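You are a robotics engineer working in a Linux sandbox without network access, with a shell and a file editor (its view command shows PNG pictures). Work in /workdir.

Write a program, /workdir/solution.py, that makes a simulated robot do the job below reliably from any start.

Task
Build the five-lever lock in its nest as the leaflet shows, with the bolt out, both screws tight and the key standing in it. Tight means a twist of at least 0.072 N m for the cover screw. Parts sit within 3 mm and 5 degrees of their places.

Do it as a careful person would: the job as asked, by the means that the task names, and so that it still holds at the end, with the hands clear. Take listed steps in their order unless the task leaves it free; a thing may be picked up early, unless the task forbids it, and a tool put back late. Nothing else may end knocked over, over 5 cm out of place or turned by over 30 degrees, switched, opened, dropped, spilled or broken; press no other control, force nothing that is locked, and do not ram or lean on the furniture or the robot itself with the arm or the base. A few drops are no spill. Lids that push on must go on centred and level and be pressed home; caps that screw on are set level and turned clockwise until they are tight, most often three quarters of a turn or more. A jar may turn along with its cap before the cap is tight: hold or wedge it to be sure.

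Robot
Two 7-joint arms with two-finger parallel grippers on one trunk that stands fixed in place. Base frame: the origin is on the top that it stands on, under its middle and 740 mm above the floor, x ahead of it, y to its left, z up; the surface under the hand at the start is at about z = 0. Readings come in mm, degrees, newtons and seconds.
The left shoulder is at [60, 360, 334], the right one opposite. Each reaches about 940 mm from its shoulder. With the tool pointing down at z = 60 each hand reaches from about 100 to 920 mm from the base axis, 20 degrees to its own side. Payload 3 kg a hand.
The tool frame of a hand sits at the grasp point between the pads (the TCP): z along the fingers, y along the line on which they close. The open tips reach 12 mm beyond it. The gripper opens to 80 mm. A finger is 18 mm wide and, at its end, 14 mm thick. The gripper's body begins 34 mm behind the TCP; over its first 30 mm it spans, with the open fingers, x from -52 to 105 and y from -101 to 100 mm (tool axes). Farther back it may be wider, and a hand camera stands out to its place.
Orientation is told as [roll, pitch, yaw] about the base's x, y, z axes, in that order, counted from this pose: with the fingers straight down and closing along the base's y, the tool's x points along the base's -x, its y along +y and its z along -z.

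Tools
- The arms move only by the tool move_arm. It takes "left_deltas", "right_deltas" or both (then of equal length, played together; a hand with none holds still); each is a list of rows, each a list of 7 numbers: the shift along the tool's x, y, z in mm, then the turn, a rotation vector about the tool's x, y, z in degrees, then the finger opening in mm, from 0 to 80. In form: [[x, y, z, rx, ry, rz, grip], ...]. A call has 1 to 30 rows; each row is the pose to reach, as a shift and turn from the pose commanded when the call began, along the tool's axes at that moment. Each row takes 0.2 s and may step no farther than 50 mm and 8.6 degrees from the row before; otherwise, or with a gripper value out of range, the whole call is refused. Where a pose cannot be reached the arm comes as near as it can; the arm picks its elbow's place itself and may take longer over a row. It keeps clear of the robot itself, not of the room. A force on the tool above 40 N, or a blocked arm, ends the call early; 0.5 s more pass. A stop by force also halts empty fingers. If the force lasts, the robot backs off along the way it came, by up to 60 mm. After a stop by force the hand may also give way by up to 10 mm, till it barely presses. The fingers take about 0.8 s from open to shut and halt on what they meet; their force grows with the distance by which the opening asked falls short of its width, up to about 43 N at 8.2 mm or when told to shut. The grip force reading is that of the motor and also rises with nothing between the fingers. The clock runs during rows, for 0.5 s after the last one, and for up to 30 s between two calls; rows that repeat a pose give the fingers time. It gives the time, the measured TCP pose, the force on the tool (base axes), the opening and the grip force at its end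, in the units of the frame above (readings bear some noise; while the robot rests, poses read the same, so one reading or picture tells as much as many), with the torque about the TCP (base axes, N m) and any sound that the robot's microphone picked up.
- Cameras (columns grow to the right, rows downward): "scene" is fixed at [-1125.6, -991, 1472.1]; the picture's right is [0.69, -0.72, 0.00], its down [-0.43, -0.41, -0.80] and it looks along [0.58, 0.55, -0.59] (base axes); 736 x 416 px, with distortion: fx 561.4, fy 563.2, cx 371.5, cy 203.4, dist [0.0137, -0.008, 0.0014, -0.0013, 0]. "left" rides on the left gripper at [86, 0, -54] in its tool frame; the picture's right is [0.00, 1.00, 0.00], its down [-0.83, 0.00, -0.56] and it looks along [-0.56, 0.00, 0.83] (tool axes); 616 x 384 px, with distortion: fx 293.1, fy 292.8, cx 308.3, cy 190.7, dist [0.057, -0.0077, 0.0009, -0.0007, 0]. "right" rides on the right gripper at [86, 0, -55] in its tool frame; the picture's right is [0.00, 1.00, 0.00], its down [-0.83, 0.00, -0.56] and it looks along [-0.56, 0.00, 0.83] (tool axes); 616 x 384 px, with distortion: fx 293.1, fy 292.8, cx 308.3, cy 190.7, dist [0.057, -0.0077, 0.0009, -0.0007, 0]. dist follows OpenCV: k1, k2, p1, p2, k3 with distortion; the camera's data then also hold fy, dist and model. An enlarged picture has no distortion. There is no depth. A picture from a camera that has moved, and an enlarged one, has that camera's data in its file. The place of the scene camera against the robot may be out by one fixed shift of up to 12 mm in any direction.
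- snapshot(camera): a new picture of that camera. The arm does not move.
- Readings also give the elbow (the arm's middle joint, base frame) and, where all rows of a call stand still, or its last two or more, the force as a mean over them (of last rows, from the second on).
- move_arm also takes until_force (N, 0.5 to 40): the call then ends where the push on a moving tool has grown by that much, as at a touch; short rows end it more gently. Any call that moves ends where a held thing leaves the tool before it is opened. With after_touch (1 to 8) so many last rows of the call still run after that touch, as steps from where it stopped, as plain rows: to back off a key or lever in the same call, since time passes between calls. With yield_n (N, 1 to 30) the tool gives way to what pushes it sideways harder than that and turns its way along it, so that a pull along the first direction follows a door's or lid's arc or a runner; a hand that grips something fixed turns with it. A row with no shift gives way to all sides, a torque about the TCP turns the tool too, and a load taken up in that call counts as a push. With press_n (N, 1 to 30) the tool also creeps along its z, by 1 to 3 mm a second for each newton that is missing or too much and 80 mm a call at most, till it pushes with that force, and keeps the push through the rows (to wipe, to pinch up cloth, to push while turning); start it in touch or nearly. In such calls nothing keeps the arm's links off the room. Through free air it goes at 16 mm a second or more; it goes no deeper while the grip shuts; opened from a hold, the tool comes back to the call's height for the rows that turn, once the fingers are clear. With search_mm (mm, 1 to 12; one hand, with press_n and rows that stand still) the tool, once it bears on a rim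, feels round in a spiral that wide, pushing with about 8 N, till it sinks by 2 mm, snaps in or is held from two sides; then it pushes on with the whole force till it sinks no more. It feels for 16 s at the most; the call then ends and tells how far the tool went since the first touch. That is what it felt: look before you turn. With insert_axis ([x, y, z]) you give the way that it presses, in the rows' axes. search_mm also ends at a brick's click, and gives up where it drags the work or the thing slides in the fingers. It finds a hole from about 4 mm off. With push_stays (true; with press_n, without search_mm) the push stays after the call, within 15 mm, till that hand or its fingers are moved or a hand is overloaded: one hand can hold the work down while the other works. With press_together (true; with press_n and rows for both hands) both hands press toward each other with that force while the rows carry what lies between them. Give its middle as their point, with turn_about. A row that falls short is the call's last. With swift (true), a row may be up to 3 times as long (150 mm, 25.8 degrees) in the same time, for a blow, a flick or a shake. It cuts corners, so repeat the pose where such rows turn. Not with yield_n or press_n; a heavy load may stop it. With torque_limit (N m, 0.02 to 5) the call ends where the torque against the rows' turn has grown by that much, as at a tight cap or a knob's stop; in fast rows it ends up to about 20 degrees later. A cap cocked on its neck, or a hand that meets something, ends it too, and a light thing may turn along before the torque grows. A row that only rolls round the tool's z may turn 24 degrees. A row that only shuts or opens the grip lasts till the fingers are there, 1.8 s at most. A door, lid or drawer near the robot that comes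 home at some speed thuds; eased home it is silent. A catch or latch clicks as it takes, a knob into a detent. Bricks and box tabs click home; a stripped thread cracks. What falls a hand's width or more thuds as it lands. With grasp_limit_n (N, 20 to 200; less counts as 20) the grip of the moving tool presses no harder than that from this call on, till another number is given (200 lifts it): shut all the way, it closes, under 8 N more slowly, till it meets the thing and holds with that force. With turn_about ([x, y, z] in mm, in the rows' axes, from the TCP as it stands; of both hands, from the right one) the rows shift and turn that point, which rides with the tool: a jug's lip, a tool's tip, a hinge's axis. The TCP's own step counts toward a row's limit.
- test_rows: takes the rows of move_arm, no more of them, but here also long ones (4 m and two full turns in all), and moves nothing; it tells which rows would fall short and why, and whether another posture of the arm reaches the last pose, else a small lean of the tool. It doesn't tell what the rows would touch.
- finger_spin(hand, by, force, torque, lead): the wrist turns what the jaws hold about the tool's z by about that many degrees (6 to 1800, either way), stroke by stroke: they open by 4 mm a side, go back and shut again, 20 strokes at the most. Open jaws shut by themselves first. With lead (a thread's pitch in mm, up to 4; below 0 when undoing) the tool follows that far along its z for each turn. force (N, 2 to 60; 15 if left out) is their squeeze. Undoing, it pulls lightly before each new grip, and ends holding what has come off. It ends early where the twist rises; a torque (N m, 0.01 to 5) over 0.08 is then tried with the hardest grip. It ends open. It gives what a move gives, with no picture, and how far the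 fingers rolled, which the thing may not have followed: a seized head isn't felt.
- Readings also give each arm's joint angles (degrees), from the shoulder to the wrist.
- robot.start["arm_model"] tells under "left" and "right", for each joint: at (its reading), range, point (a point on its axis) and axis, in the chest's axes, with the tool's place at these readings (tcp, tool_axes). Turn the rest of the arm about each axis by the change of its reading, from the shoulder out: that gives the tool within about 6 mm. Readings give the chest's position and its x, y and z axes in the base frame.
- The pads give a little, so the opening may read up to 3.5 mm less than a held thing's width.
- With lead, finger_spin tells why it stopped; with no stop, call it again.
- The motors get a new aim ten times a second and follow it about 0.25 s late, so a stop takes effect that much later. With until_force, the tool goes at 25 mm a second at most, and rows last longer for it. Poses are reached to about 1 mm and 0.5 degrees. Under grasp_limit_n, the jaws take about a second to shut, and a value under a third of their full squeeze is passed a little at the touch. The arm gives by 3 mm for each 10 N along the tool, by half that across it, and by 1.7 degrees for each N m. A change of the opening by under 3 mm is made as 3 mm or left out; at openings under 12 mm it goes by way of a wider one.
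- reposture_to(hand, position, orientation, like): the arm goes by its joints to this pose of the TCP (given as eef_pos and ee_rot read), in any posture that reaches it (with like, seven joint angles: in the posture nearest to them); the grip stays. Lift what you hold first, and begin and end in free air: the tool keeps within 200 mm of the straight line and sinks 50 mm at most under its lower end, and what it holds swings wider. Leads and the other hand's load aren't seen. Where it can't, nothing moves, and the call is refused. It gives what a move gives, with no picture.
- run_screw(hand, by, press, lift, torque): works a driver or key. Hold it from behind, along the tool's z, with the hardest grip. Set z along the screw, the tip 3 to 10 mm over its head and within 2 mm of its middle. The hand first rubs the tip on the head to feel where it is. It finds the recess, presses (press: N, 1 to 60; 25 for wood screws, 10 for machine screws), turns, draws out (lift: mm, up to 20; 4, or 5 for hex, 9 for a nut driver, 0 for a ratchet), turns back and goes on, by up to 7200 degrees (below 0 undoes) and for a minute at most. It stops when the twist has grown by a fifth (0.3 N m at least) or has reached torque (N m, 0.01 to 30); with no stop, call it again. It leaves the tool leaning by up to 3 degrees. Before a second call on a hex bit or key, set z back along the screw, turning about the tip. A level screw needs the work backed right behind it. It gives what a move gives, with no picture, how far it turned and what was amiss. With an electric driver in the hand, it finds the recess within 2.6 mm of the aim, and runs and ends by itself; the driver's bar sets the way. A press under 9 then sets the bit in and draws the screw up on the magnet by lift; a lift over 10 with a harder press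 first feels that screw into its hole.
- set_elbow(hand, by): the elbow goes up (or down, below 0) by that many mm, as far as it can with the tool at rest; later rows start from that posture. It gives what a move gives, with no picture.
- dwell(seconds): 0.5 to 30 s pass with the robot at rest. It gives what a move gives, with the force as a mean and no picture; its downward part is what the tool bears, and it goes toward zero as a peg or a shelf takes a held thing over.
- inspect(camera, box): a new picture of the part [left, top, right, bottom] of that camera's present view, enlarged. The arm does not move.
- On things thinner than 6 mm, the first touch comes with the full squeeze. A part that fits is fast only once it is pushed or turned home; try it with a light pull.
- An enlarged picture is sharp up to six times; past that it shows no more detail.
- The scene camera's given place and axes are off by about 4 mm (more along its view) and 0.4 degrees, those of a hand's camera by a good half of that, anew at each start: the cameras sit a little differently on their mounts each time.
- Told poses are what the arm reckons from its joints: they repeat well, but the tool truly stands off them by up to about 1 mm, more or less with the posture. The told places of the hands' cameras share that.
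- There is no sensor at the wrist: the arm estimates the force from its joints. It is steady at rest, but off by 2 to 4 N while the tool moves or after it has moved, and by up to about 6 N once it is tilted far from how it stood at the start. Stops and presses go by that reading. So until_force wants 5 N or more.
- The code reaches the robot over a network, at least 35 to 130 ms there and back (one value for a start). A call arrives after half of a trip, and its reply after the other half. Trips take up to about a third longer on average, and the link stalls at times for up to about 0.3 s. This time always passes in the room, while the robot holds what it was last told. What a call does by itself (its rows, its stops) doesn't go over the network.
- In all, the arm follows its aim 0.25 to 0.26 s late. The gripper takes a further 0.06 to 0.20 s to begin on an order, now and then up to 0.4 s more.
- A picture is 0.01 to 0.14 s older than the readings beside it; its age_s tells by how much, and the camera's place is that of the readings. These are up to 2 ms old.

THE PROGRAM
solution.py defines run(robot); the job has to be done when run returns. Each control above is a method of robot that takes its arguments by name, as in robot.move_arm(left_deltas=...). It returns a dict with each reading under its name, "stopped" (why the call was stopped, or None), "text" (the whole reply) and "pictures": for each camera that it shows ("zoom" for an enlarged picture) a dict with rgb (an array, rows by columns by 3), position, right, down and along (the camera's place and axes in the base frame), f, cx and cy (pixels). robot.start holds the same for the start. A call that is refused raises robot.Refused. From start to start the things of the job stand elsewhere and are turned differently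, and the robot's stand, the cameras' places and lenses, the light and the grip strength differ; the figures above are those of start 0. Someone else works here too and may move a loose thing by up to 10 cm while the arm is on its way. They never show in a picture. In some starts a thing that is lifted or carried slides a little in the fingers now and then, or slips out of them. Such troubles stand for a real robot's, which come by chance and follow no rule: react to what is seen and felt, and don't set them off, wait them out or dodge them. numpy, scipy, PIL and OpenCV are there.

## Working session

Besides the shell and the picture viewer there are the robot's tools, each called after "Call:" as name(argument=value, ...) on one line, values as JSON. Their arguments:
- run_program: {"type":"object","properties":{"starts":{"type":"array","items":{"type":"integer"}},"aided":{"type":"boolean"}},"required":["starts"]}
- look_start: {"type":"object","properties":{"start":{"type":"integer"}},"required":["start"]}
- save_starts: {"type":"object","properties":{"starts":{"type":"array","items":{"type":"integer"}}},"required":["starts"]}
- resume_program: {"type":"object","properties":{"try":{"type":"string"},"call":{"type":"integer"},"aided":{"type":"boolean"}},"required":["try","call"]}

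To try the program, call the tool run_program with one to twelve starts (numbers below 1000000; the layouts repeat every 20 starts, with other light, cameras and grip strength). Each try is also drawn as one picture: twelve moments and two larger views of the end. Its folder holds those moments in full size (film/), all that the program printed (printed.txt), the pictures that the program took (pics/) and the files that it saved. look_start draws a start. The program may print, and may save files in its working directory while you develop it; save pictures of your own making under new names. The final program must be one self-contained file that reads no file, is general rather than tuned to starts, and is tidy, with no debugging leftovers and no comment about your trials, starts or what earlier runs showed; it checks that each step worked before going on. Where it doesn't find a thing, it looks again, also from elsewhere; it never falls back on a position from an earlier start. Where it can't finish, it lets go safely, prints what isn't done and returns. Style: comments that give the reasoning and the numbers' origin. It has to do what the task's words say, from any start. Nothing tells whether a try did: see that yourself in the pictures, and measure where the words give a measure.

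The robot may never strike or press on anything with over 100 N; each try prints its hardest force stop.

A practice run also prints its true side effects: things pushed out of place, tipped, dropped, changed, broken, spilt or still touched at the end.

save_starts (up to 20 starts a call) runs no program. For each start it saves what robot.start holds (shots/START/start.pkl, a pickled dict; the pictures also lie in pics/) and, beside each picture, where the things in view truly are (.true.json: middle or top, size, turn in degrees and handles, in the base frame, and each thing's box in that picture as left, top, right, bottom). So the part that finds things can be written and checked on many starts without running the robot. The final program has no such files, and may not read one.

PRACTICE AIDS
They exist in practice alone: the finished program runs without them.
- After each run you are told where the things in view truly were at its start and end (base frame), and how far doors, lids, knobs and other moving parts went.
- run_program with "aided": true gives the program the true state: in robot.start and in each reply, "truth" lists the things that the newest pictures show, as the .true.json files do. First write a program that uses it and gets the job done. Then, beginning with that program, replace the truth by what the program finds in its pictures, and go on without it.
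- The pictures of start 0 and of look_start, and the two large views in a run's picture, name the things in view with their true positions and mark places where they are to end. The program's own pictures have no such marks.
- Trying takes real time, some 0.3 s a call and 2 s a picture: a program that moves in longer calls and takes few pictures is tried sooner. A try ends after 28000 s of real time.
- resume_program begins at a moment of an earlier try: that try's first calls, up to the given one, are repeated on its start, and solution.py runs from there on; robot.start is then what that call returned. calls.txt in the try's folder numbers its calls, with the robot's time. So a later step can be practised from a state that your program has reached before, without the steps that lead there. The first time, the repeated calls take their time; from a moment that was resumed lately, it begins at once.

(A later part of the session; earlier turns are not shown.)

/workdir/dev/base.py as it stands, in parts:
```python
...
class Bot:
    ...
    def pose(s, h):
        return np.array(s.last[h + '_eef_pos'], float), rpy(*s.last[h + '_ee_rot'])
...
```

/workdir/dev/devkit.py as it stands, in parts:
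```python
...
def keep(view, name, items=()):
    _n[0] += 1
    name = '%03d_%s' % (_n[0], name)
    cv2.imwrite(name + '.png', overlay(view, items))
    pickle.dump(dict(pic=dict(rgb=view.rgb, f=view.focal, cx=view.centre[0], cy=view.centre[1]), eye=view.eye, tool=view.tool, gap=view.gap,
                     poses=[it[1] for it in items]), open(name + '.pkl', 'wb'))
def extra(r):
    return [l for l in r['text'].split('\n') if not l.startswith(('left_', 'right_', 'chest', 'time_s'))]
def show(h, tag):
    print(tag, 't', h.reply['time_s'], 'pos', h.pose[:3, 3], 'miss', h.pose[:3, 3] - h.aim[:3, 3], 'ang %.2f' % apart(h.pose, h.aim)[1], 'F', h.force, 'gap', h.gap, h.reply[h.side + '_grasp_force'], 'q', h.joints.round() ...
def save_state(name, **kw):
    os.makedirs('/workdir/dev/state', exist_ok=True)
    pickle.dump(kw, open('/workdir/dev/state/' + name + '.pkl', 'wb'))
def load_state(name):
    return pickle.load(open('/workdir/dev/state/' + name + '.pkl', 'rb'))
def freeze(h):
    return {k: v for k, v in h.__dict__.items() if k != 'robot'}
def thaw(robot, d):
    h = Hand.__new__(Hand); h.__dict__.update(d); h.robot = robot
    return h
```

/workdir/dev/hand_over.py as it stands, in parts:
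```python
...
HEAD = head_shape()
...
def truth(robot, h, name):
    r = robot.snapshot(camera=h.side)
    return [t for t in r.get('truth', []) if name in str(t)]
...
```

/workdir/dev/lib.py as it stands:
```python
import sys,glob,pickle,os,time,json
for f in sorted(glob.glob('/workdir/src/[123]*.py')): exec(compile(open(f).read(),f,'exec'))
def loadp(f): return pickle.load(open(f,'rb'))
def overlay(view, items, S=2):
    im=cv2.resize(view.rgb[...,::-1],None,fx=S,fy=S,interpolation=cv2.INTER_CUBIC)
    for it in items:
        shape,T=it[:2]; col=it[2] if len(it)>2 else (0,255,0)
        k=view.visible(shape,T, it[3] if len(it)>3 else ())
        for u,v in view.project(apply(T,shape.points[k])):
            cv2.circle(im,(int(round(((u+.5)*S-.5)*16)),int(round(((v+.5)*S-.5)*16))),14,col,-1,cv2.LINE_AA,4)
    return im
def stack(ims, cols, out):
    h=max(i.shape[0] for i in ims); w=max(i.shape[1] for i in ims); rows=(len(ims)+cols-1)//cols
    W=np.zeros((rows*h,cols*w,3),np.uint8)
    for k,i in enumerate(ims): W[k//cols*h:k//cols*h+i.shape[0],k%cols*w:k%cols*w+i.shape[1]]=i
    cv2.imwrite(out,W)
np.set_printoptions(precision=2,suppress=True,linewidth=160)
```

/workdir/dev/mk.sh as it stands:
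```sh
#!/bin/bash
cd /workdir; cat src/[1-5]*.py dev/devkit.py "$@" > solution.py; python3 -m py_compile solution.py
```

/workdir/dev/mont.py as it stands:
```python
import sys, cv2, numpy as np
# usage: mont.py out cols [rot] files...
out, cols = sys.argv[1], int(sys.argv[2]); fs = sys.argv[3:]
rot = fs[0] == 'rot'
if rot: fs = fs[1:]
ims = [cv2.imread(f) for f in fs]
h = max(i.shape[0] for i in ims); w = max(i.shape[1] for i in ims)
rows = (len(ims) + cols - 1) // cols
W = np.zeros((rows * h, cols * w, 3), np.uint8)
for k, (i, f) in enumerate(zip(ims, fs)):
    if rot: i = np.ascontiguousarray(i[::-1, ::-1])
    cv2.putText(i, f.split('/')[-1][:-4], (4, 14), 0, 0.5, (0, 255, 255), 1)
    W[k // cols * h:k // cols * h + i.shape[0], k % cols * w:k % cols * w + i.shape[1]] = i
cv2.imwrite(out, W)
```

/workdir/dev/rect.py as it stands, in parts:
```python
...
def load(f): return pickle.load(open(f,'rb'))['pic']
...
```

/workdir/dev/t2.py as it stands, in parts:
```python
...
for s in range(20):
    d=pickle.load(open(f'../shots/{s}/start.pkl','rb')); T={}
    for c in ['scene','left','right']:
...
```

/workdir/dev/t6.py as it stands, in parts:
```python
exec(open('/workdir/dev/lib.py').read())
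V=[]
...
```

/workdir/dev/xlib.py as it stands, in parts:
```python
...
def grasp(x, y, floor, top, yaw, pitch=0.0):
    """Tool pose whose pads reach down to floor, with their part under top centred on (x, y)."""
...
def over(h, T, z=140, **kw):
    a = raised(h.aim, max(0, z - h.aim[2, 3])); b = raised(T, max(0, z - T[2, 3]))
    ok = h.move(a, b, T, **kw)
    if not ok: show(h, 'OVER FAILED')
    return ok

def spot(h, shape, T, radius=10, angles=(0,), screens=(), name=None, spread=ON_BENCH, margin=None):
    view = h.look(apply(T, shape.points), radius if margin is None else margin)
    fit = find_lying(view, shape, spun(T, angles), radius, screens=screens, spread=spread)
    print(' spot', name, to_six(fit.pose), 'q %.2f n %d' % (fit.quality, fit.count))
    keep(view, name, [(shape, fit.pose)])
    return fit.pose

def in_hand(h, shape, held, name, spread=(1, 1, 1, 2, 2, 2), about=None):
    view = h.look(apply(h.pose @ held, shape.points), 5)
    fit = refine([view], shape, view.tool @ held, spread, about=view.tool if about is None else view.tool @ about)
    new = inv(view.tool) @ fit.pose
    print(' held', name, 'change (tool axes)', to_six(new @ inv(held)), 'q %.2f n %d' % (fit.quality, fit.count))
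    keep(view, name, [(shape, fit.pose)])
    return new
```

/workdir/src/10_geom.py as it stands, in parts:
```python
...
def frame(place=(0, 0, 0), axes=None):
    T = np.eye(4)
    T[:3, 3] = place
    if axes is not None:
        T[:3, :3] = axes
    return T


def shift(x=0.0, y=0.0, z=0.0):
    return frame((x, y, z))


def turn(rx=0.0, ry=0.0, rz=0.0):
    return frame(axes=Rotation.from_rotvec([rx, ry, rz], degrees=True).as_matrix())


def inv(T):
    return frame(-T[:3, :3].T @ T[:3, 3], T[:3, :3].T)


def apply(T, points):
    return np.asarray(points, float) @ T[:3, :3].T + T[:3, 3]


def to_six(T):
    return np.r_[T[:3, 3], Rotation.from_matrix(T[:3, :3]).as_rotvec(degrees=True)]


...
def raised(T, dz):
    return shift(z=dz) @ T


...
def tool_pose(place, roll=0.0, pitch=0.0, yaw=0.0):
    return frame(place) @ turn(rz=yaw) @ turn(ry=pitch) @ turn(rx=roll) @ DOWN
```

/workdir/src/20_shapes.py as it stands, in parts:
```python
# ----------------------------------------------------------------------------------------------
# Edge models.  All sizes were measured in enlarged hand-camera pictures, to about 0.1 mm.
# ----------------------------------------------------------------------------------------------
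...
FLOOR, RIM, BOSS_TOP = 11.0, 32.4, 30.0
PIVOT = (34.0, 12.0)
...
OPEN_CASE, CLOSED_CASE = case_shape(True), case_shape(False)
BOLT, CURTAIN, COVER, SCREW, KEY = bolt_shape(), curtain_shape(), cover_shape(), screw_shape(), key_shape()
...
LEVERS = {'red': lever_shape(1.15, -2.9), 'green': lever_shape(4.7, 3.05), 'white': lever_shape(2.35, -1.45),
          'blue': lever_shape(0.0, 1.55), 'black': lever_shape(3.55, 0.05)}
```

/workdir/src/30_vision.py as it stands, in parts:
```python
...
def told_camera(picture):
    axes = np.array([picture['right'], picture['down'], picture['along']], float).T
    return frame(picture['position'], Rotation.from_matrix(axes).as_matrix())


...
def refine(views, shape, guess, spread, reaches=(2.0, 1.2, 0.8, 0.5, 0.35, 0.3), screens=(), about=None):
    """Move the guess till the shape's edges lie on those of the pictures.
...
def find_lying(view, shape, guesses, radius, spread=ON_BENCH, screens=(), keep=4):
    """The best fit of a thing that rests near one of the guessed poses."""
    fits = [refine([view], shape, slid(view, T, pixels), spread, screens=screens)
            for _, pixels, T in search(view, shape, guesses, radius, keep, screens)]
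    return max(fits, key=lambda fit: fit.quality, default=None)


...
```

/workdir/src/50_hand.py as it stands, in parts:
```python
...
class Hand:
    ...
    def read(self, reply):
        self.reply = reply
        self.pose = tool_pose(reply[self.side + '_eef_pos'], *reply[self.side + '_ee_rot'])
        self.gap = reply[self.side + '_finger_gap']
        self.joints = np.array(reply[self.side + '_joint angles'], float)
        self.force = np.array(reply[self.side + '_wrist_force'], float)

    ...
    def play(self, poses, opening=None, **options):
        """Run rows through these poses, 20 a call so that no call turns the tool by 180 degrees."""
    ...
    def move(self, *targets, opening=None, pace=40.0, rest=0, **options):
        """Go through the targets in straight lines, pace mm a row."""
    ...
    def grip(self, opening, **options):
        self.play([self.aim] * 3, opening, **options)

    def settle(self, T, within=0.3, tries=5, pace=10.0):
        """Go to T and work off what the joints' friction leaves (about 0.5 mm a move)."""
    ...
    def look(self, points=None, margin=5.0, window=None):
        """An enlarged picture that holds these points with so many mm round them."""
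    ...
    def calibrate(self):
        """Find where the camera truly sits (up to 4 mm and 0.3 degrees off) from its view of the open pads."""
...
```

Call:
resume_program(try="029_start3", call=144, aided=true)

```text
start 3: the program ran to its end; ended at 433 s after 64 calls; force stops 0; side effects: ll driver is still touched; picture: runs/031_start3/film.png
truly, at the start (base frame, mm): deadbolt middle [382.0, -194.0, 9.0], turned -128.0 degrees; red-dot lever middle [310.0, 298.0, 13.0], turned 2.0 degrees; green-dot lever middle [310.0, 468.0, 13.0], turned -3.0 degrees; white-dot lever middle [310.0, 241.0, 13.0], turned 1.0 degrees; blue-dot lever middle [310.0, 413.0, 13.0], turned -1.0 degrees; black-dot lever middle [310.0, 354.0, 13.0], turned 3.0 degrees; keyhole curtain middle [323.0, -31.0, 9.0], turned -118.0 degrees; lock cover middle [172.0, -69.0, 7.0], turned -131.0 degrees; lever key middle [266.0, -273.0, 41.0], turned -90.0 degrees; cover screw middle [205.0, 99.0, 4.0], turned -148.0 degrees; cover screw middle [292.0, -64.0, 4.0], turned 162.0 degrees; leaflet middle [536.0, 337.0, 133.0], turned -87.0 degrees; yellow screwdriver middle [577.0, -5.0, 15.0], turned -90.0 degrees; stock carton middle [650.0, -340.0, 45.0], turned -95.0 degrees; lock case middle [303.0, 98.0, 20.0], turned -90.0 degrees
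truly, at the end (base frame, mm): deadbolt middle [382.0, -194.0, 9.0], turned -128.0 degrees; keyhole curtain middle [323.0, -31.0, 9.0], turned -118.0 degrees; lock cover middle [304.0, 98.0, 37.0], turned -90.0 degrees; lever key middle [266.0, -273.0, 41.0], turned -90.0 degrees; cover screw middle [205.0, 99.0, 4.0], turned -148.0 degrees; cover screw middle [334.0, 51.0, 28.0], turned 106.0 degrees; yellow screwdriver middle [334.0, 46.0, 136.0], turned -81.0 degrees; lock case middle [303.0, 98.0, 20.0], turned -90.0 degrees; stock carton middle [650.0, -340.0, 45.0], turned -95.0 degrees; leaflet middle [536.0, 337.0, 133.0], turned -87.0 degrees; key packet middle [413.0, -625.0, 9.0], turned -96.0 degrees; brass padlock middle [303.0, -618.0, 9.0], turned -82.0 degrees
 "stopped in row 7 (left hand): the force on the tool changed by as much as was asked; the commanded pose now lies on the row's line, as far along as the tool got"]
touch yaw 45.0 screw [162.0] tip [0.05 0.04 2.99] F [-0.5 -0.7 -0.8] Tz 0.07 gap 32.2
0 yaw 40.1 screw [162.0] tip [ 1.55 -0.81  2.89] F [-0.9  0.3 11.3] Tz -0.01 gap 32.2
1 yaw 35.2 screw [162.0] tip [ 2.7  -1.44  2.89] F [-1.8  1.7 14.5] Tz -0.1 gap 32.2
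2 yaw 30.4 screw [162.0] tip [ 2.63 -1.7   2.8 ] F [-1.1 -1.4 10.1] Tz -0.04 gap 32.2
3 yaw 25.2 screw [162.0] tip [ 2.52 -2.22  2.8 ] F [-0.6 -1.  10.8] Tz -0.11 gap 32.2
4 yaw 20.0 screw [162.0] tip [ 2.21 -2.11  2.6 ] F [ 0.  -0.5 10.5] Tz -0.01 gap 32.2
5 yaw 15.3 screw [162.0] tip [ 1.95 -1.93  2.6 ] F [ 1.   1.9 10.3] Tz -0.11 gap 32.2
6 yaw 10.0 screw [162.0] tip [ 1.7  -2.2   2.69] F [-0.8 -0.8 11.6] Tz -0.13 gap 32.2
7 yaw 5.1 screw [162.0] tip [ 1.79 -2.16  2.69] F [-0.5 -2.  10.3] Tz -0.13 gap 32.2
8 yaw 0.1 screw [162.0] tip [ 1.68 -2.41  2.69] F [-1.7 -1.1 12.5] Tz -0.2 gap 32.2
9 yaw -5.0 screw [162.0] tip [ 2.46 -2.62  2.69] F [ 0.  -1.1 10.3] Tz -0.14 gap 32.2
10 yaw -10.0 screw [162.0] tip [ 2.22 -2.58  2.6 ] F [ 1.  -1.1 11.7] Tz -0.25 gap 32.2
11 yaw -15.1 screw [163.0] tip [ 1.54 -2.73  2.4 ] F [-0.8 -2.   9.5] Tz -0.24 gap 32.2
12 yaw -19.8 screw [162.0] tip [ 1.34 -2.69  1.69] F [ 0.2  0.7 10.2] Tz -0.1 gap 32.0
13 yaw -25.0 screw [162.0] tip [ 1.14 -2.55  1.7 ] F [-0.6 -0.3  9.9] Tz -0.01 gap 32.0
14 yaw -29.7 screw [160.0] tip [ 0.9  -2.74  1.69] F [-1.8 -2.9 13.1] Tz 0.04 gap 32.0
15 yaw -34.6 screw [155.0] tip [ 0.65 -2.62  1.69] F [-0.2 -1.   8. ] Tz 0.11 gap 32.0
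16 yaw -39.4 screw [150.0] tip [ 0.45 -2.5   1.69] F [-2.1  0.2 13.3] Tz 0.24 gap 32.0
17 yaw -44.4 screw [145.0] tip [ 0.15 -2.51  1.7 ] F [-1.8 -2.2 11.3] Tz 0.34 gap 32.0
18 yaw -49.2 screw [141.0] tip [-0.18 -2.24  1.69] F [-0.3 -0.7 11.8] Tz 0.2 gap 32.0
19 yaw -54.4 screw [135.0] tip [-0.46 -2.09  1.69] F [-1.1 -1.7 10.9] Tz 0.27 gap 32.0
20 yaw -59.3 screw [131.0] tip [-0.79 -2.17  1.69] F [-1.9 -2.  12.6] Tz 0.35 gap 32.0
21 yaw -64.0 screw [126.0] tip [-1.01 -1.95  1.69] F [-2.4 -0.3 12.3] Tz 0.34 gap 32.0
22 yaw -69.2 screw [121.0] tip [-0.94 -1.61  1.69] F [-4.1 -1.  11.9] Tz 0.3 gap 32.0
23 yaw -73.9 screw [116.0] tip [-1.11 -1.26  1.69] F [-3.3 -0.1 14.5] Tz 0.33 gap 32.0
24 yaw -78.8 screw [111.0] tip [-1.55 -1.01  1.69] F [-2.9 -0.3 10.4] Tz 0.38 gap 32.0
25 yaw -83.8 screw [106.0] tip [-1.53 -0.93  1.69] F [-4.6  0.2 12.8] Tz 0.43 gap 32.0
```

```bash
cd /workdir; cat > dev/e9.py <<'EOF'

def run(robot):
    st = load_state('stand3'); R = thaw(robot, st['R']); L = thaw(robot, st['L']); case = st['case']; cover = st['cover']
    R.read(robot.dwell(seconds=0.5)); R.aim = R.pose; R.opening = 16; show(R, 'start')
    hole = apply(cover, (47, 31, 2.4))
    view = R.look([hole], 12)
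    f = find_lying(view, HEAD, [frame(hole)], 3, spread=(1, 1, .1, .2, .2, .1)); keep(view, 'head', [(HEAD, f.pose)]); print('head', f.pose[:3, 3] - hole, f.quality)
    hole = f.pose[:3, 3]
    def at(yaw): return tool_pose(hole + (0, 0, 12.9), yaw=yaw)
    def yaw_now():
        R.move(raised(R.aim, 12))
        y = [t['yaw'] for t in truth(robot, R, 'cover screw') if t['centre'][2] > 20]
        return y
    def stroke(a, b, opening):
        R.move(raised(at(a), 12), opening=18); R.settle(at(a), within=0.4)
        R.grip(opening, grasp_limit_n=200); g = (R.gap, R.reply['right_grasp_force'])
        R.move(shift(*R.aim[:3, 3]) @ turn(rz=b - a) @ frame(axes=R.aim[:3, :3]))
        tz = R.reply['right_ft_torque'][2]; z = R.pose[2, 3] - hole[2]
        R.grip(18)
        print('stroke', b - a, 'opening', opening, 'gap/force', g, 'z %.1f' % z, 'Tz', tz, 'screw', yaw_now())
    stroke(-40, 40, 0)
    for o in (8, 8, 7, 6, 4, 2, 0, 0):
        stroke(40, -40, o)
EOF
dev/mk.sh dev/xlib.py dev/hand_over.py dev/e9.py
```

```text
(no output)
```

Call:
resume_program(try="017_start3", call=109, aided=true)

```text
start 3: the program ran to its end; ended at 459 s after 78 calls; force stops 0; side effects: none; picture: runs/032_start3/film.png
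truly, at the start (base frame, mm): deadbolt middle [382.0, -194.0, 9.0], turned -128.0 degrees; red-dot lever middle [310.0, 298.0, 13.0], turned 2.0 degrees; green-dot lever middle [310.0, 468.0, 13.0], turned -3.0 degrees; white-dot lever middle [310.0, 241.0, 13.0], turned 1.0 degrees; blue-dot lever middle [310.0, 413.0, 13.0], turned -1.0 degrees; black-dot lever middle [310.0, 354.0, 13.0], turned 3.0 degrees; keyhole curtain middle [323.0, -31.0, 9.0], turned -118.0 degrees; lock cover middle [172.0, -69.0, 7.0], turned -131.0 degrees; lever key middle [266.0, -273.0, 41.0], turned -90.0 degrees; cover screw middle [205.0, 99.0, 4.0], turned -148.0 degrees; cover screw middle [292.0, -64.0, 4.0], turned 162.0 degrees; leaflet middle [536.0, 337.0, 133.0], turned -87.0 degrees; yellow screwdriver middle [577.0, -5.0, 15.0], turned -90.0 degrees; stock carton middle [650.0, -340.0, 45.0], turned -95.0 degrees; lock case middle [303.0, 98.0, 20.0], turned -90.0 degrees
truly, at the end (base frame, mm): deadbolt middle [382.0, -194.0, 9.0], turned -128.0 degrees; red-dot lever middle [310.0, 298.0, 13.0], turned 2.0 degrees; green-dot lever middle [310.0, 468.0, 13.0], turned -3.0 degrees; white-dot lever middle [310.0, 241.0, 13.0], turned 1.0 degrees; blue-dot lever middle [310.0, 413.0, 13.0], turned -1.0 degrees; black-dot lever middle [310.0, 354.0, 13.0], turned 3.0 degrees; keyhole curtain middle [323.0, -31.0, 9.0], turned -118.0 degrees; lock cover middle [303.0, 98.0, 37.0], turned -90.0 degrees; cover screw middle [205.0, 99.0, 4.0], turned -148.0 degrees; cover screw middle [334.0, 51.0, 28.0], turned 161.0 degrees; lock case middle [303.0, 98.0, 20.0], turned -90.0 degrees; leaflet middle [536.0, 337.0, 133.0], turned -87.0 degrees; yellow screwdriver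 middle [577.0, -5.0, 15.0], turned -90.0 degrees
start t 360.9 pos [335.6  50.9  75.8] miss [0. 0. 0.] ang 0.00 F [-2.1  0.5 -0.8] gap 19.6 0.0 q [ 41  20  14 136 -10  27  18] None []
head [ 0.04  0.65 -0.01] 0.875
stroke 80 opening 0 gap/force (7.4, 29.0) z 13.3 Tz -0.07 screw [-118.0]
stroke -80 opening 8 gap/force (9.0, 0.4) z 13.3 Tz -0.03 screw [-144.0]
stroke -80 opening 8 gap/force (8.5, 3.2) z 13.0 Tz -0.05 screw [-166.0]
stroke -80 opening 7 gap/force (8.5, 4.6) z 12.4 Tz -0.11 screw [-172.0]
stroke -80 opening 6 gap/force (7.7, 17.5) z 13.0 Tz -0.03 screw [174.0]
stroke -80 opening 4 gap/force (7.6, 22.7) z 13.1 Tz 0.0 screw [171.0]
stroke -80 opening 2 gap/force (7.6, 17.3) z 12.9 Tz -0.11 screw [171.0]
stroke -80 opening 0 gap/force (7.6, 28.9) z 12.8 Tz -0.01 screw [164.0]
stroke -80 opening 0 gap/force (7.6, 29.4) z 12.9 Tz -0.09 screw [161.0]
```

```bash
cd /workdir; tail -2 runs/031_start3/calls.txt; cat > dev/e9.py <<'EOF'

def run(robot):
    st = load_state('tight3'); L = thaw(robot, st['L'])
    L.read(robot.dwell(seconds=0.5)); L.aim = L.pose
    out = []
    def step(a):
        L.play([L.aim @ turn(rz=a / 2), L.aim @ turn(rz=a)], press_n=12)
        L.aim[2, 3] = L.pose[2, 3]
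        y = [t['yaw'] for t in truth(robot, L, 'cover screw') if t['centre'][2] > 20]
        out.append((a, (y[0] if y else np.nan) % 360, L.reply['left_ft_torque'][2]))
        if extra(L.reply)[1:]: print(extra(L.reply))
    for i in range(17): step(-10)
    for i in range(40): step(5)
    for a in (-10, 5): print(' '.join('%d:%.2f' % o[1:] for o in out if o[0] == a))
    pickle.dump(out, open('law.pkl', 'wb'))
EOF
dev/mk.sh dev/xlib.py dev/hand_over.py dev/e9.py
```

```text
207 433.4 s snapshot
208 433.4 s inspect
```

Call:
resume_program(try="031_start3", call=208, aided=true)

```text
start 3: the program ran to its end; ended at 492 s after 115 calls; force stops 0; side effects: ll driver is still touched; picture: runs/033_start3/film.png
truly, at the start (base frame, mm): deadbolt middle [382.0, -194.0, 9.0], turned -128.0 degrees; red-dot lever middle [310.0, 298.0, 13.0], turned 2.0 degrees; green-dot lever middle [310.0, 468.0, 13.0], turned -3.0 degrees; white-dot lever middle [310.0, 241.0, 13.0], turned 1.0 degrees; blue-dot lever middle [310.0, 413.0, 13.0], turned -1.0 degrees; black-dot lever middle [310.0, 354.0, 13.0], turned 3.0 degrees; keyhole curtain middle [323.0, -31.0, 9.0], turned -118.0 degrees; lock cover middle [172.0, -69.0, 7.0], turned -131.0 degrees; lever key middle [266.0, -273.0, 41.0], turned -90.0 degrees; cover screw middle [205.0, 99.0, 4.0], turned -148.0 degrees; cover screw middle [292.0, -64.0, 4.0], turned 162.0 degrees; leaflet middle [536.0, 337.0, 133.0], turned -87.0 degrees; yellow screwdriver middle [577.0, -5.0, 15.0], turned -90.0 degrees; stock carton middle [650.0, -340.0, 45.0], turned -95.0 degrees; lock case middle [303.0, 98.0, 20.0], turned -90.0 degrees
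truly, at the end (base frame, mm): deadbolt middle [382.0, -194.0, 9.0], turned -128.0 degrees; keyhole curtain middle [323.0, -31.0, 9.0], turned -118.0 degrees; lock cover middle [303.0, 98.0, 37.0], turned -90.0 degrees; lever key middle [266.0, -273.0, 41.0], turned -90.0 degrees; cover screw middle [205.0, 99.0, 4.0], turned -148.0 degrees; cover screw middle [334.0, 51.0, 28.0], turned 74.0 degrees; yellow screwdriver middle [332.0, 47.0, 136.0], turned -119.0 degrees; lock case middle [303.0, 98.0, 20.0], turned -90.0 degrees; stock carton middle [650.0, -340.0, 45.0], turned -95.0 degrees; leaflet middle [536.0, 337.0, 133.0], turned -87.0 degrees; key packet middle [413.0, -625.0, 9.0], turned -96.0 degrees; brass padlock middle [303.0, -618.0, 9.0], turned -82.0 degrees
106:0.05 109:-0.38 119:-0.39 129:-0.36 139:-0.32 150:-0.21 160:-0.04 170:0.10 180:0.08 191:-0.04 200:-0.02 211:-0.05 220:-0.01 230:-0.02 240:0.06 250:0.13 260:0.04
256:-0.02 251:-0.03 245:-0.06 241:-0.04 236:-0.03 231:0.06 226:-0.06 221:-0.06 216:-0.14 211:-0.02 206:-0.02 201:-0.02 196:0.05 191:0.18 186:0.08 181:0.06 179:0.03 177:0.16 176:0.10 171:0.15 166:0.18 162:0.20 157:0.19 152:0.32 147:0.23 142:0.14 137:0.15 132:0.17 127:0.29 122:0.29 118:0.35 112:0.38 108:0.42 103:0.57 98:0.70 93:0.57 88:0.56 83:0.74 78:0.77 74:0.82
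```

```bash
cd /workdir; ls runs; ls runs/00[2-4]*/ | head -80
```

```text
002_start1
003_start1
004_start1
005_start3
006_start1
007_start3
008_start3
009_start3
010_start3
011_start3
012_start3
013_start3
014_start3
015_start3
016_start3
017_start3
018_start3
019_start3
020_start3
021_start3
022_start3
023_start3
024_start3
025_start3
026_start3
027_start3
028_start3
029_start3
030_start3
031_start3
032_start3
033_start3
runs/002_start1/:
pics

runs/003_start1/:
calls.txt
film
film.png
leaf.pkl
leaf.png
leaf00.pkl
leaf00.png
leaf01.pkl
leaf01.png
leaf02.pkl
leaf02.png
leaf10.pkl
leaf10.png
leaf11.pkl
leaf11.png
leaf12.pkl
leaf12.png
leaf20.pkl
leaf20.png
leaf21.pkl
leaf21.png
leaf22.pkl
leaf22.png
leafscene.pkl
leafscene.png
pics
printed.txt
solution.py

runs/004_start1/:
calls.txt
case.pkl
case.png
case2.pkl
case2.png
case2z.pkl
case2z.png
casez.pkl
casez.png
film
film.png
leaf.pkl
leaf.png
leaf00.pkl
leaf00.png
leaf01.pkl
leaf01.png
leaf02.pkl
leaf02.png
leaf03.pkl
leaf03.png
leaf10.pkl
leaf10.png
leaf11.pkl
leaf11.png
leaf12.pkl
leaf12.png
leaf13.pkl
leaf13.png
leaf20.pkl
leaf20.png
leaf21.pkl
leaf21.png
leaf22.pkl
leaf22.png
leaf23.pkl
leaf23.png
leaf30.pkl
leaf30.png
leaf31.pkl
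leaf31.png
leaf32.pkl
leaf32.png
leaf33.pkl
leaf33.png
leaf40.pkl
```

View /workdir/runs/004_start1/leaf.png

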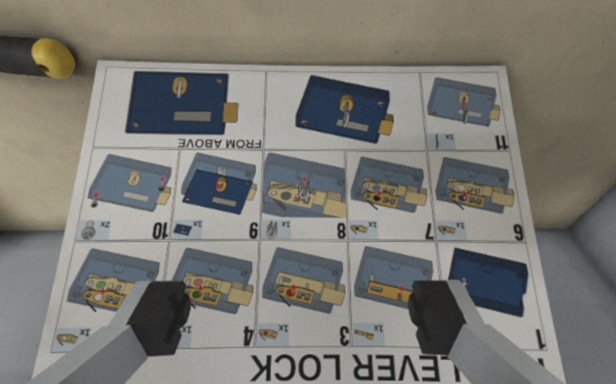

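```bash
cd /workdir; ls runs/004_start1/*.png | tr '\n' ' '; ls runs/005_start3/*.png runs/006_start1/*.png runs/007_start3/*.png runs/008_start3/*.png | tr '\n' ' '
```

```text
runs/004_start1/case.png runs/004_start1/case2.png runs/004_start1/case2z.png runs/004_start1/casez.png runs/004_start1/film.png runs/004_start1/leaf.png runs/004_start1/leaf00.png runs/004_start1/leaf01.png runs/004_start1/leaf02.png runs/004_start1/leaf03.png runs/004_start1/leaf10.png runs/004_start1/leaf11.png runs/004_start1/leaf12.png runs/004_start1/leaf13.png runs/004_start1/leaf20.png runs/004_start1/leaf21.png runs/004_start1/leaf22.png runs/004_start1/leaf23.png runs/004_start1/leaf30.png runs/004_start1/leaf31.png runs/004_start1/leaf32.png runs/004_start1/leaf33.png runs/004_start1/leaf40.png runs/004_start1/leaf41.png runs/004_start1/leaf42.png runs/004_start1/leaf43.png runs/004_start1/lev.png runs/004_start1/lev2.png runs/004_start1/lev2z.png runs/004_start1/levz.png runs/004_start1/wall.png runs/005_start3/cover0.png runs/005_start3/cover1.png runs/005_start3/cover2.png runs/005_start3/cover3.png runs/005_start3/curtain0.png runs/005_start3/curtain1.png runs/005_start3/curtain2.png runs/005_start3/curtain3.png runs/005_start3/deadbolt0.png runs/005_start3/deadbolt1.png runs/005_start3/deadbolt2.png runs/005_start3/deadbolt3.png runs/005_start3/film.png runs/005_start3/fing0.png runs/005_start3/fing20.png runs/005_start3/fingside.png runs/005_start3/fingside2.png runs/005_start3/key0.png runs/005_start3/key1.png runs/005_start3/key2.png runs/005_start3/key3.png runs/005_start3/screw0.png runs/005_start3/screw1.png runs/005_start3/screw2.png runs/005_start3/screw3.png runs/006_start1/film.png runs/007_start3/F24.png runs/007_start3/F24_-1.png runs/007_start3/F24_1.png runs/007_start3/F50.png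 runs/007_start3/F50_-1.png runs/007_start3/F50_1.png runs/007_start3/F6.png runs/007_start3/F6_-1.png runs/007_start3/F6_1.png runs/007_start3/F80.png runs/007_start3/F80_-1.png runs/007_start3/F80_1.png runs/007_start3/boss0.png runs/007_start3/boss1.png runs/007_start3/boss2.png runs/007_start3/boss3.png runs/007_start3/case0.png runs/007_start3/case1.png runs/007_start3/case10.png runs/007_start3/case2.png runs/007_start3/case3.png runs/007_start3/case4.png runs/007_start3/case5.png runs/007_start3/case6.png runs/007_start3/case7.png runs/007_start3/case8.png runs/007_start3/case9.png runs/007_start3/cover0.png runs/007_start3/cover1.png runs/007_start3/cover2.png runs/007_start3/cover3.png runs/007_start3/film.png runs/007_start3/lev241_0.png runs/007_start3/lev241_1.png runs/007_start3/lev241_2.png runs/007_start3/lev298_0.png runs/007_start3/lev298_1.png runs/007_start3/lev354_0.png runs/007_start3/lev354_1.png runs/007_start3/lev413_0.png runs/007_start3/lev413_1.png runs/007_start3/lev468_0.png runs/007_start3/lev468_1.png runs/007_start3/mast.png runs/007_start3/piv0.png runs/007_start3/piv1.png runs/007_start3/piv2.png runs/007_start3/piv7.png runs/007_start3/seat0.png runs/007_start3/seat1.png runs/007_start3/seat2.png runs/007_start3/seat7.png runs/008_start3/film.png 
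```

```bash
cd /workdir; python3 dev/mont.py /tmp/a.png 2 runs/004_start1/wall.png runs/005_start3/key[0-3].png runs/004_start1/levz.png
```

```text
(no output)
```

View /tmp/a.png

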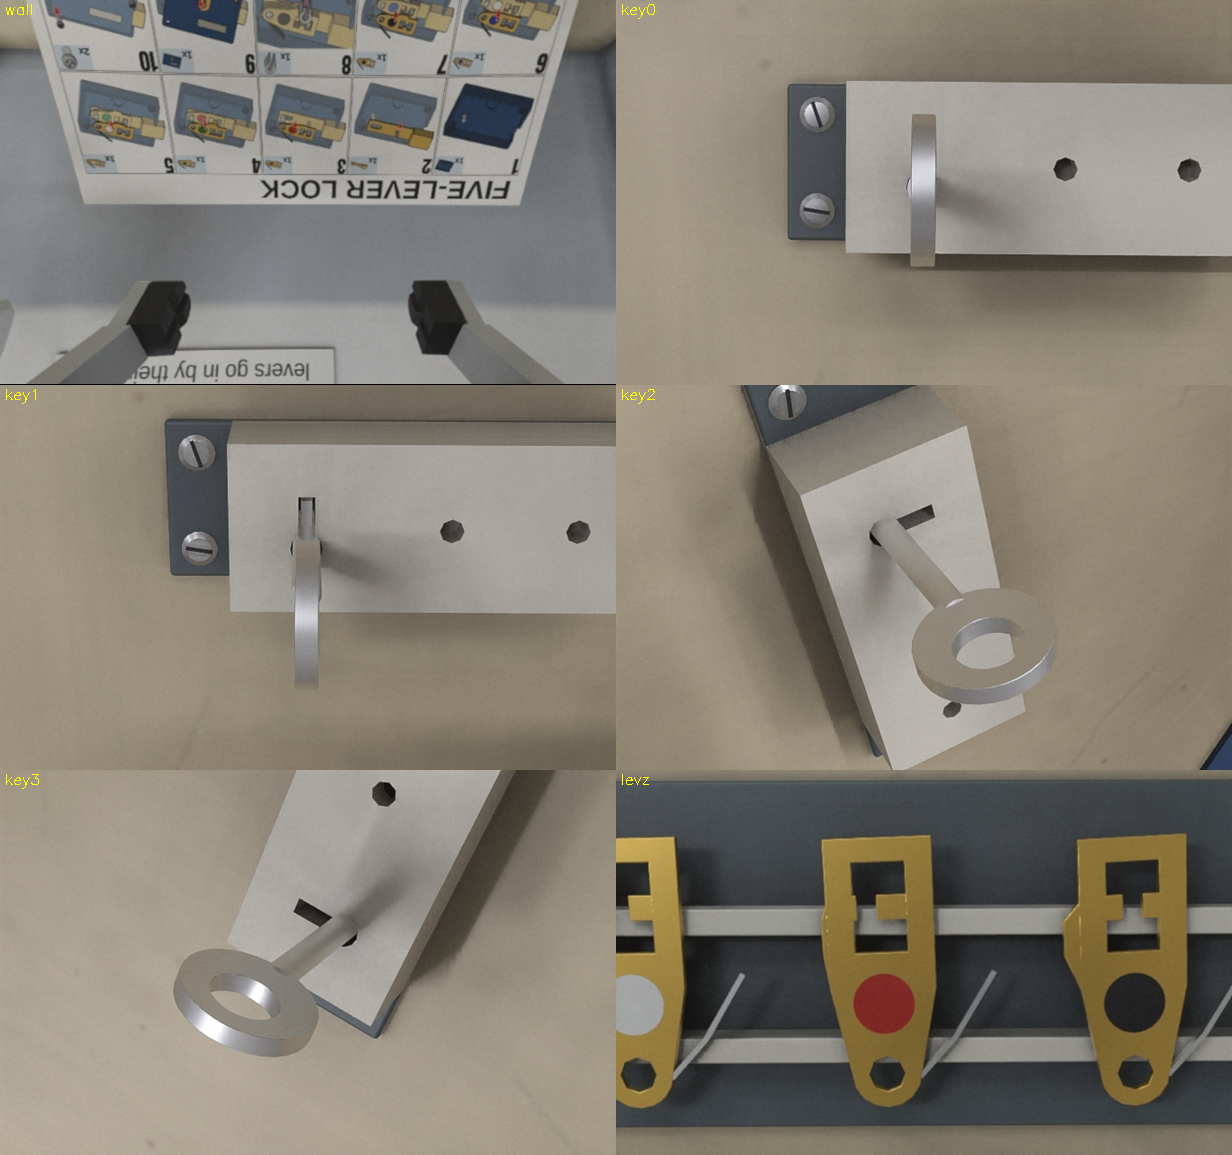

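```bash
cd /workdir; export OPENBLAS_NUM_THREADS=1; cat > /tmp/w.py <<'EOF'
exec(open('dev/lib.py').read())
def und(p):
    K=np.array([[p['f'],0,p['cx']],[0,p.get('fy',p['f']),p['cy']],[0,0,1]]); return K,np.array(p['dist'])
ims=[]
for s in (0,1,2,3,4,5,7,9):
    st=loadp(f'shots/{s}/start.pkl'); p=st['pictures']['scene']; K,d=und(p); E=told_camera(p)
    tr=json.load(open(glob.glob(f'shots/{s}/pics/*scene*.true.json')[0]))
    tr=tr if isinstance(tr,list) else tr.get('things',tr)
    case=[t for t in tr if t['name']=='lock case']
    im=p['rgb'][...,::-1].copy()
    def line(a,b,c):
        P=apply(inv(E),np.linspace(a,b,30)); uv=cv2.projectPoints(P,np.zeros(3),np.zeros(3),K,d)[0][:,0]
        cv2.polylines(im,[np.round(uv).astype(np.int32)],False,c,1)
    y0=case[0]['centre'][1] if case else 0; x0=case[0]['centre'][0] if case else 303
    for dy,c in ((450,(0,0,255)),(550,(0,255,0)),(650,(255,0,0))): line((-900,y0+dy,-740),(800,y0+dy,-740),c)
    line((x0-400,y0+450,0),(x0+450,y0+450,0),(0,255,255)); line((x0+450,y0-600,0),(x0+450,y0+450,0),(0,255,255))
    cv2.putText(im,f'{s} {x0} {y0}',(5,20),0,.6,(0,255,255),2)
    ims.append(im[:, :620])
stack(ims[:6],2,'/tmp/a.png')
EOF
python3 /tmp/w.py; ls shots/0 shots/0/pics
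```

```text
shots/0:
pics
start.pkl

shots/0/pics:
000_left.json
000_left.png
000_left.true.json
000_right.json
000_right.png
000_right.true.json
000_scene.json
000_scene.png
000_scene.true.json
```

View /tmp/a.png

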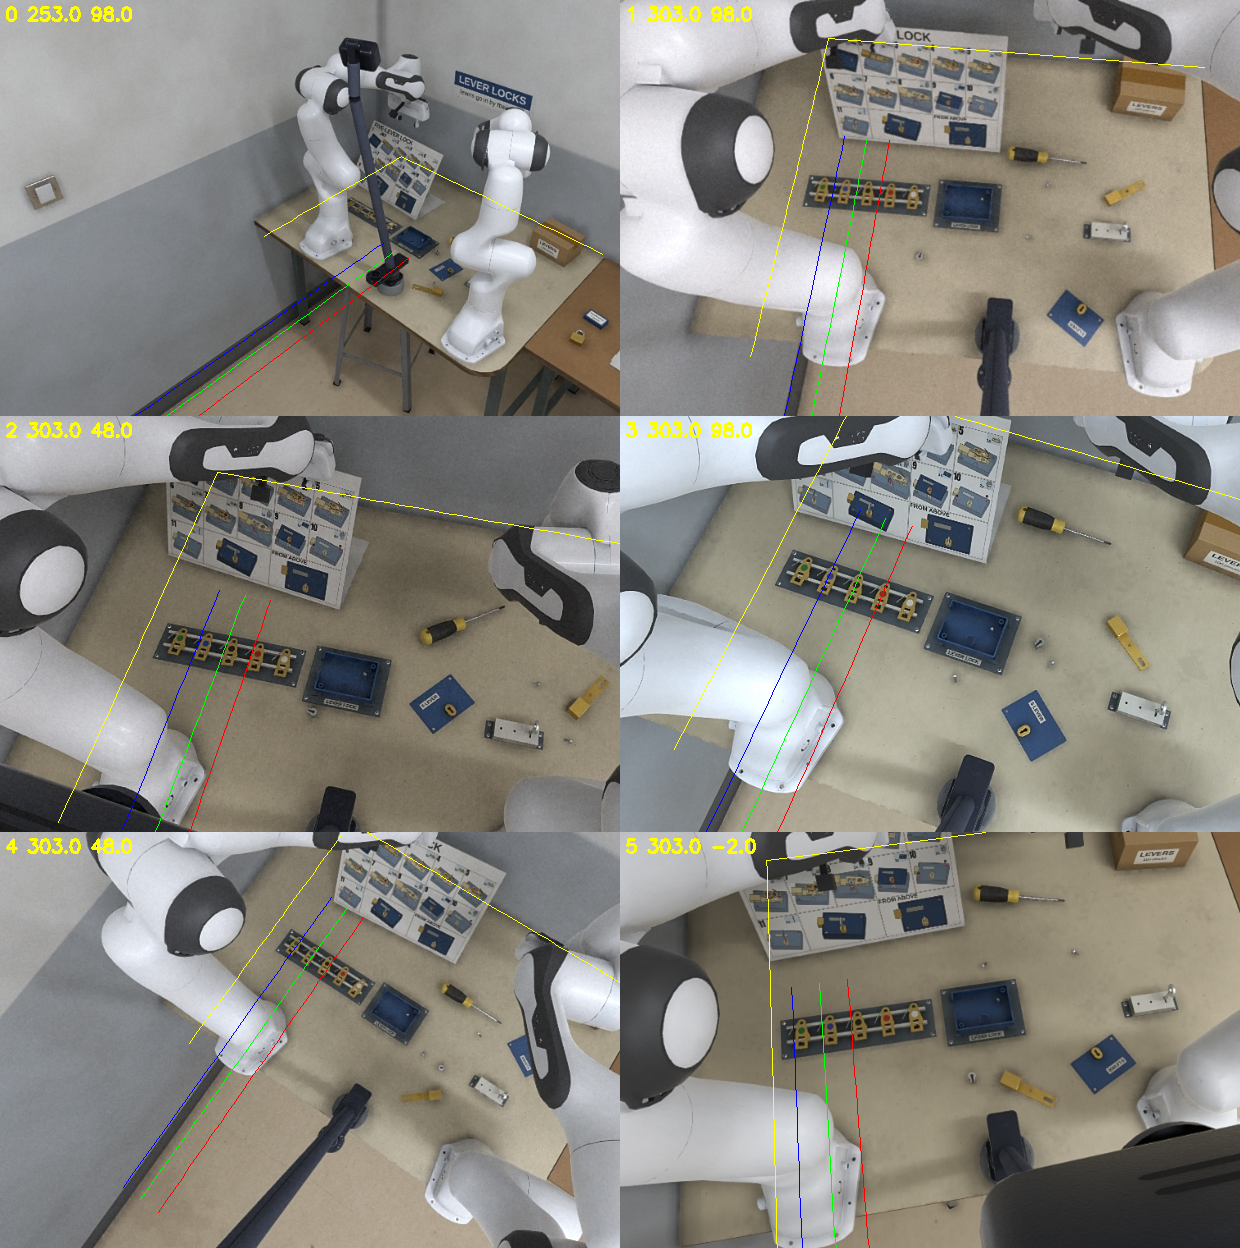

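```bash
cd /workdir; cat > dev/e10.py <<'EOF'

def rel(h, goal, held, tag):
    print(tag, 't', h.reply['time_s'], 'rel', to_six(inv(goal) @ h.pose @ held), 'F', h.force, 'gap', h.gap, h.reply['stopped'])
def run(robot):
    R = Hand(robot, 'right'); L = Hand(robot, 'left')
    for h in (L, R): h.calibrate()
    L.move(tool_pose((350, 400, 330)))
    case = shift(303, 98, 0) @ turn(rz=-90)
    over(R, tool_pose((335, 98, 110)))
    case = spot(R, OPEN_CASE, case, 8, name='case')
    bolt = shift(382, -194, 0) @ turn(rz=-128)
    G = grasp(-53.5, 0, 3, 18, 180)
    over(R, raised(bolt @ G, 45), opening=50)
    bolt = spot(R, BOLT, bolt, 10, (-3, 0, 3), name='bolt')
    R.settle(bolt @ G, within=0.5)
    R.grip(0); show(R, 'grip')
    held = inv(R.pose) @ bolt
    R.move(raised(R.aim, 50), pace=15)
    held = in_hand(R, BOLT, held, 'lifted')
    goal = case @ shift(-14.9, 12, FLOOR)
    over(R, raised(goal @ inv(held), 30), z=80); show(R, 'above')
    held = in_hand(R, BOLT, held, 'above')
    view = R.look(apply(case, OPEN_CASE.points), 5)
    f = refine([view], OPEN_CASE, case, (1, 1, .5, .2, .2, .5), screens=[(BOLT, view.tool @ held)]); keep(view, 'case', [(OPEN_CASE, f.pose, (0, 255, 0), [(BOLT, view.tool @ held)])])
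    print('case change', to_six(inv(case) @ f.pose), f.quality); case = f.pose
    goal = case @ shift(-14.9, 12, FLOOR)
    R.settle(raised(goal @ inv(held), 23.5), within=0.4); rel(R, goal, held, 'ready')
    R.move(raised(R.aim, -25), pace=2, until_force=6); rel(R, goal, held, 'touch')
    held = in_hand(R, BOLT, held, 'down')
    R.grip(40); R.move(raised(R.aim, 50))
    view = R.look(apply(case, OPEN_CASE.points), 15)
    f = refine([view], BOLT, goal, (1, 1, 1, 1, 1, 1), screens=[(OPEN_CASE, case)]); keep(view, 'placed', [(BOLT, f.pose, (0, 255, 0), [(OPEN_CASE, case)])])
    print('bolt in case', to_six(inv(case) @ f.pose), f.quality)
    over(R, tool_pose((400, -250, 300)))
    save_state('bolt3', R=freeze(R), L=freeze(L), case=case, bolt=f.pose)
EOF
dev/mk.sh dev/xlib.py dev/e10.py
```

```text
(no output)
```

Call:
run_program(starts=[3])

```text
start 3: the program ran to its end; ended at 29 s after 27 calls; force stops 0; side effects: none; picture: runs/034_start3/film.png
truly, at the start (base frame, mm): deadbolt middle [382.0, -194.0, 9.0], turned -128.0 degrees; red-dot lever middle [310.0, 298.0, 13.0], turned 2.0 degrees; green-dot lever middle [310.0, 468.0, 13.0], turned -3.0 degrees; white-dot lever middle [310.0, 241.0, 13.0], turned 1.0 degrees; blue-dot lever middle [310.0, 413.0, 13.0], turned -1.0 degrees; black-dot lever middle [310.0, 354.0, 13.0], turned 3.0 degrees; keyhole curtain middle [323.0, -31.0, 9.0], turned -118.0 degrees; lock cover middle [172.0, -69.0, 7.0], turned -131.0 degrees; lever key middle [266.0, -273.0, 41.0], turned -90.0 degrees; cover screw middle [205.0, 99.0, 4.0], turned -148.0 degrees; cover screw middle [292.0, -64.0, 4.0], turned 162.0 degrees; leaflet middle [536.0, 337.0, 133.0], turned -87.0 degrees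; yellow screwdriver middle [577.0, -5.0, 15.0], turned -90.0 degrees; stock carton middle [650.0, -340.0, 45.0], turned -95.0 degrees; lock case middle [303.0, 98.0, 20.0], turned -90.0 degrees
truly, at the end (base frame, mm): deadbolt middle [314.0, 112.0, 20.0], turned -90.0 degrees; red-dot lever middle [310.0, 298.0, 13.0], turned 2.0 degrees; green-dot lever middle [310.0, 468.0, 13.0], turned -3.0 degrees; white-dot lever middle [310.0, 241.0, 13.0], turned 1.0 degrees; blue-dot lever middle [310.0, 413.0, 13.0], turned -1.0 degrees; black-dot lever middle [310.0, 354.0, 13.0], turned 3.0 degrees; keyhole curtain middle [323.0, -31.0, 9.0], turned -118.0 degrees; lock cover middle [172.0, -69.0, 7.0], turned -131.0 degrees; lever key middle [266.0, -273.0, 41.0], turned -90.0 degrees; cover screw middle [205.0, 99.0, 4.0], turned -148.0 degrees; cover screw middle [292.0, -64.0, 4.0], turned 162.0 degrees; leaflet middle [536.0, 337.0, 133.0], turned -87.0 degrees; stock carton middle [650.0, -340.0, 45.0], turned -95.0 degrees; yellow screwdriver middle [577.0, -5.0, 15.0], turned -90.0 degrees; lock case middle [303.0, 98.0, 20.0], turned -90.0 degrees
 spot case [303.04  97.78   0.26  -0.01  -0.04 -90.19] q 0.87 n 1001
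 spot bolt [ 380.97 -193.99   -0.39    0.08    0.09 -128.76] q 0.83 n 338
grip t 11.9 pos [ 414.1 -152.    14.8] miss [-0.47 -0.26  0.03] ang 0.20 F [-1.3  0.2  0.5] gap 25.9 28.8 q [ 24  23   3 151 -12   7 -12] None ["right joints allow a turn about the tool's z of: [190.0, -240.0]"]
 held lifted change (tool axes) [ 0.42  0.5  -0.74  0.18 -0.22 -0.56] q 0.85 n 333
above t 16.3 pos [314.7 166.5  55.3] miss [-0.59 -0.07 -0.28] ang 0.24 F [-1.2 -1.1  1. ] gap 25.7 29.4 q [ 46  34  18 118 -19  31 -12] None ["right joints allow a turn about the tool's z of: [170.0, -220.0]"]
 held above change (tool axes) [-1.35  0.04  0.28 -0.04 -3.89  0.37] q 0.64 n 332
case change [-0.82 -0.79 -0.07  0.1   0.07 -0.07] 0.8362559
ready t 19.6 rel [-0.38 -0.12 23.04  0.   -0.03 -0.21] F [-2.   0.1 -0.8] gap 25.7 None
touch t 22.8 rel [-0.07 -0.06  1.24  0.   -0.03 -0.21] F [-2.5 -1.  -0.6] gap 25.7 stopped in row 13 (right hand): the force on the tool changed by as much as was asked; the commanded pose now lies on the row's line, as far along as the tool got
 held down change (tool axes) [0.16 0.06 0.49 0.23 0.13 0.02] q 0.71 n 331
bolt in case [-13.75  11.53  11.1    0.01  -0.24  -0.09] 0.8111085
```

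```bash
cd /workdir; tail -1 runs/034_start3/calls.txt; cat > dev/e11.py <<'EOF'

def rel(h, goal, held, tag):
    print(tag, 't', h.reply['time_s'], 'rel', to_six(inv(goal) @ h.pose @ held), 'F', h.force, 'gap', h.gap, h.reply['stopped'])
def run(robot):
    st = load_state('bolt3'); R = thaw(robot, st['R']); L = thaw(robot, st['L']); case = st['case']; bolt = st['bolt']
    inside = [(BOLT, inv(case) @ bolt)]
    for i, (name, y) in enumerate((('red', 298), ('green', 468), ('white', 241), ('blue', 413), ('black', 354))):
        shape = LEVERS[name]
        T = shift(333, y - 4, 12) 
        G = grasp(-47, 0, -0.6, 2, 0, 20)
        over(L, raised(T @ G, 30), z=80, opening=40)
        T = spot(L, shape, T, 10, (-6, -3, 0, 3, 6), name=name)
        L.settle(T @ G, within=0.5)
        L.grip(0); show(L, 'grip')
        held = inv(L.pose) @ T
        L.move(raised(L.aim, 35), pace=15)
        held = in_hand(L, shape, held, 'lifted')
        goal = case @ shift(*PIVOT, FLOOR + 3 + 2 * i) @ turn(rz=1.5)
        over(L, raised(goal @ inv(held), 34 - goal[2, 3] + 2), z=60)
        held = in_hand(L, shape, held, 'above')
        view = L.look(apply(case, OPEN_CASE.points), 5)
        scr = [(shape, view.tool @ held)] + [(s, case @ P) for s, P in inside]
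        f = refine([view], OPEN_CASE, case, (1, 1, .5, .2, .2, .5), screens=scr); keep(view, 'case', [(OPEN_CASE, f.pose, (0, 255, 0), scr)])
        print('case change', to_six(inv(case) @ f.pose), f.quality); case = f.pose
        goal = case @ shift(*PIVOT, FLOOR + 3 + 2 * i) @ turn(rz=1.5)
        L.settle(raised(goal @ inv(held), 32 - goal[2, 3]), within=0.5); rel(L, goal, held, 'ready')
        L.move(raised(L.aim, 2.5 - (32 - goal[2, 3])), pace=3, until_force=6); rel(L, goal, held, 'touch')
        held = in_hand(L, shape, held, 'down')
        L.grip(L.gap + 4); show(L, 'open'); L.move(raised(L.aim, 45), pace=15)
        view = L.look(apply(goal, shape.points), 8)
        f = refine([view], shape, goal, (1, 1, 1, 1, 1, 2), screens=[(OPEN_CASE, case)]); keep(view, 'placed', [(shape, f.pose, (0, 255, 0), [(OPEN_CASE, case)])])
        print('==', name, 'in case', to_six(inv(case) @ f.pose), f.quality)
        inside.append((shape, inv(case) @ f.pose))
    over(L, tool_pose((350, 400, 330)))
    save_state('levers3', R=freeze(R), L=freeze(L), case=case, inside=[P for s, P in inside])
EOF
dev/mk.sh dev/xlib.py dev/e11.py
```

```text
27 28.9 s move_arm
```

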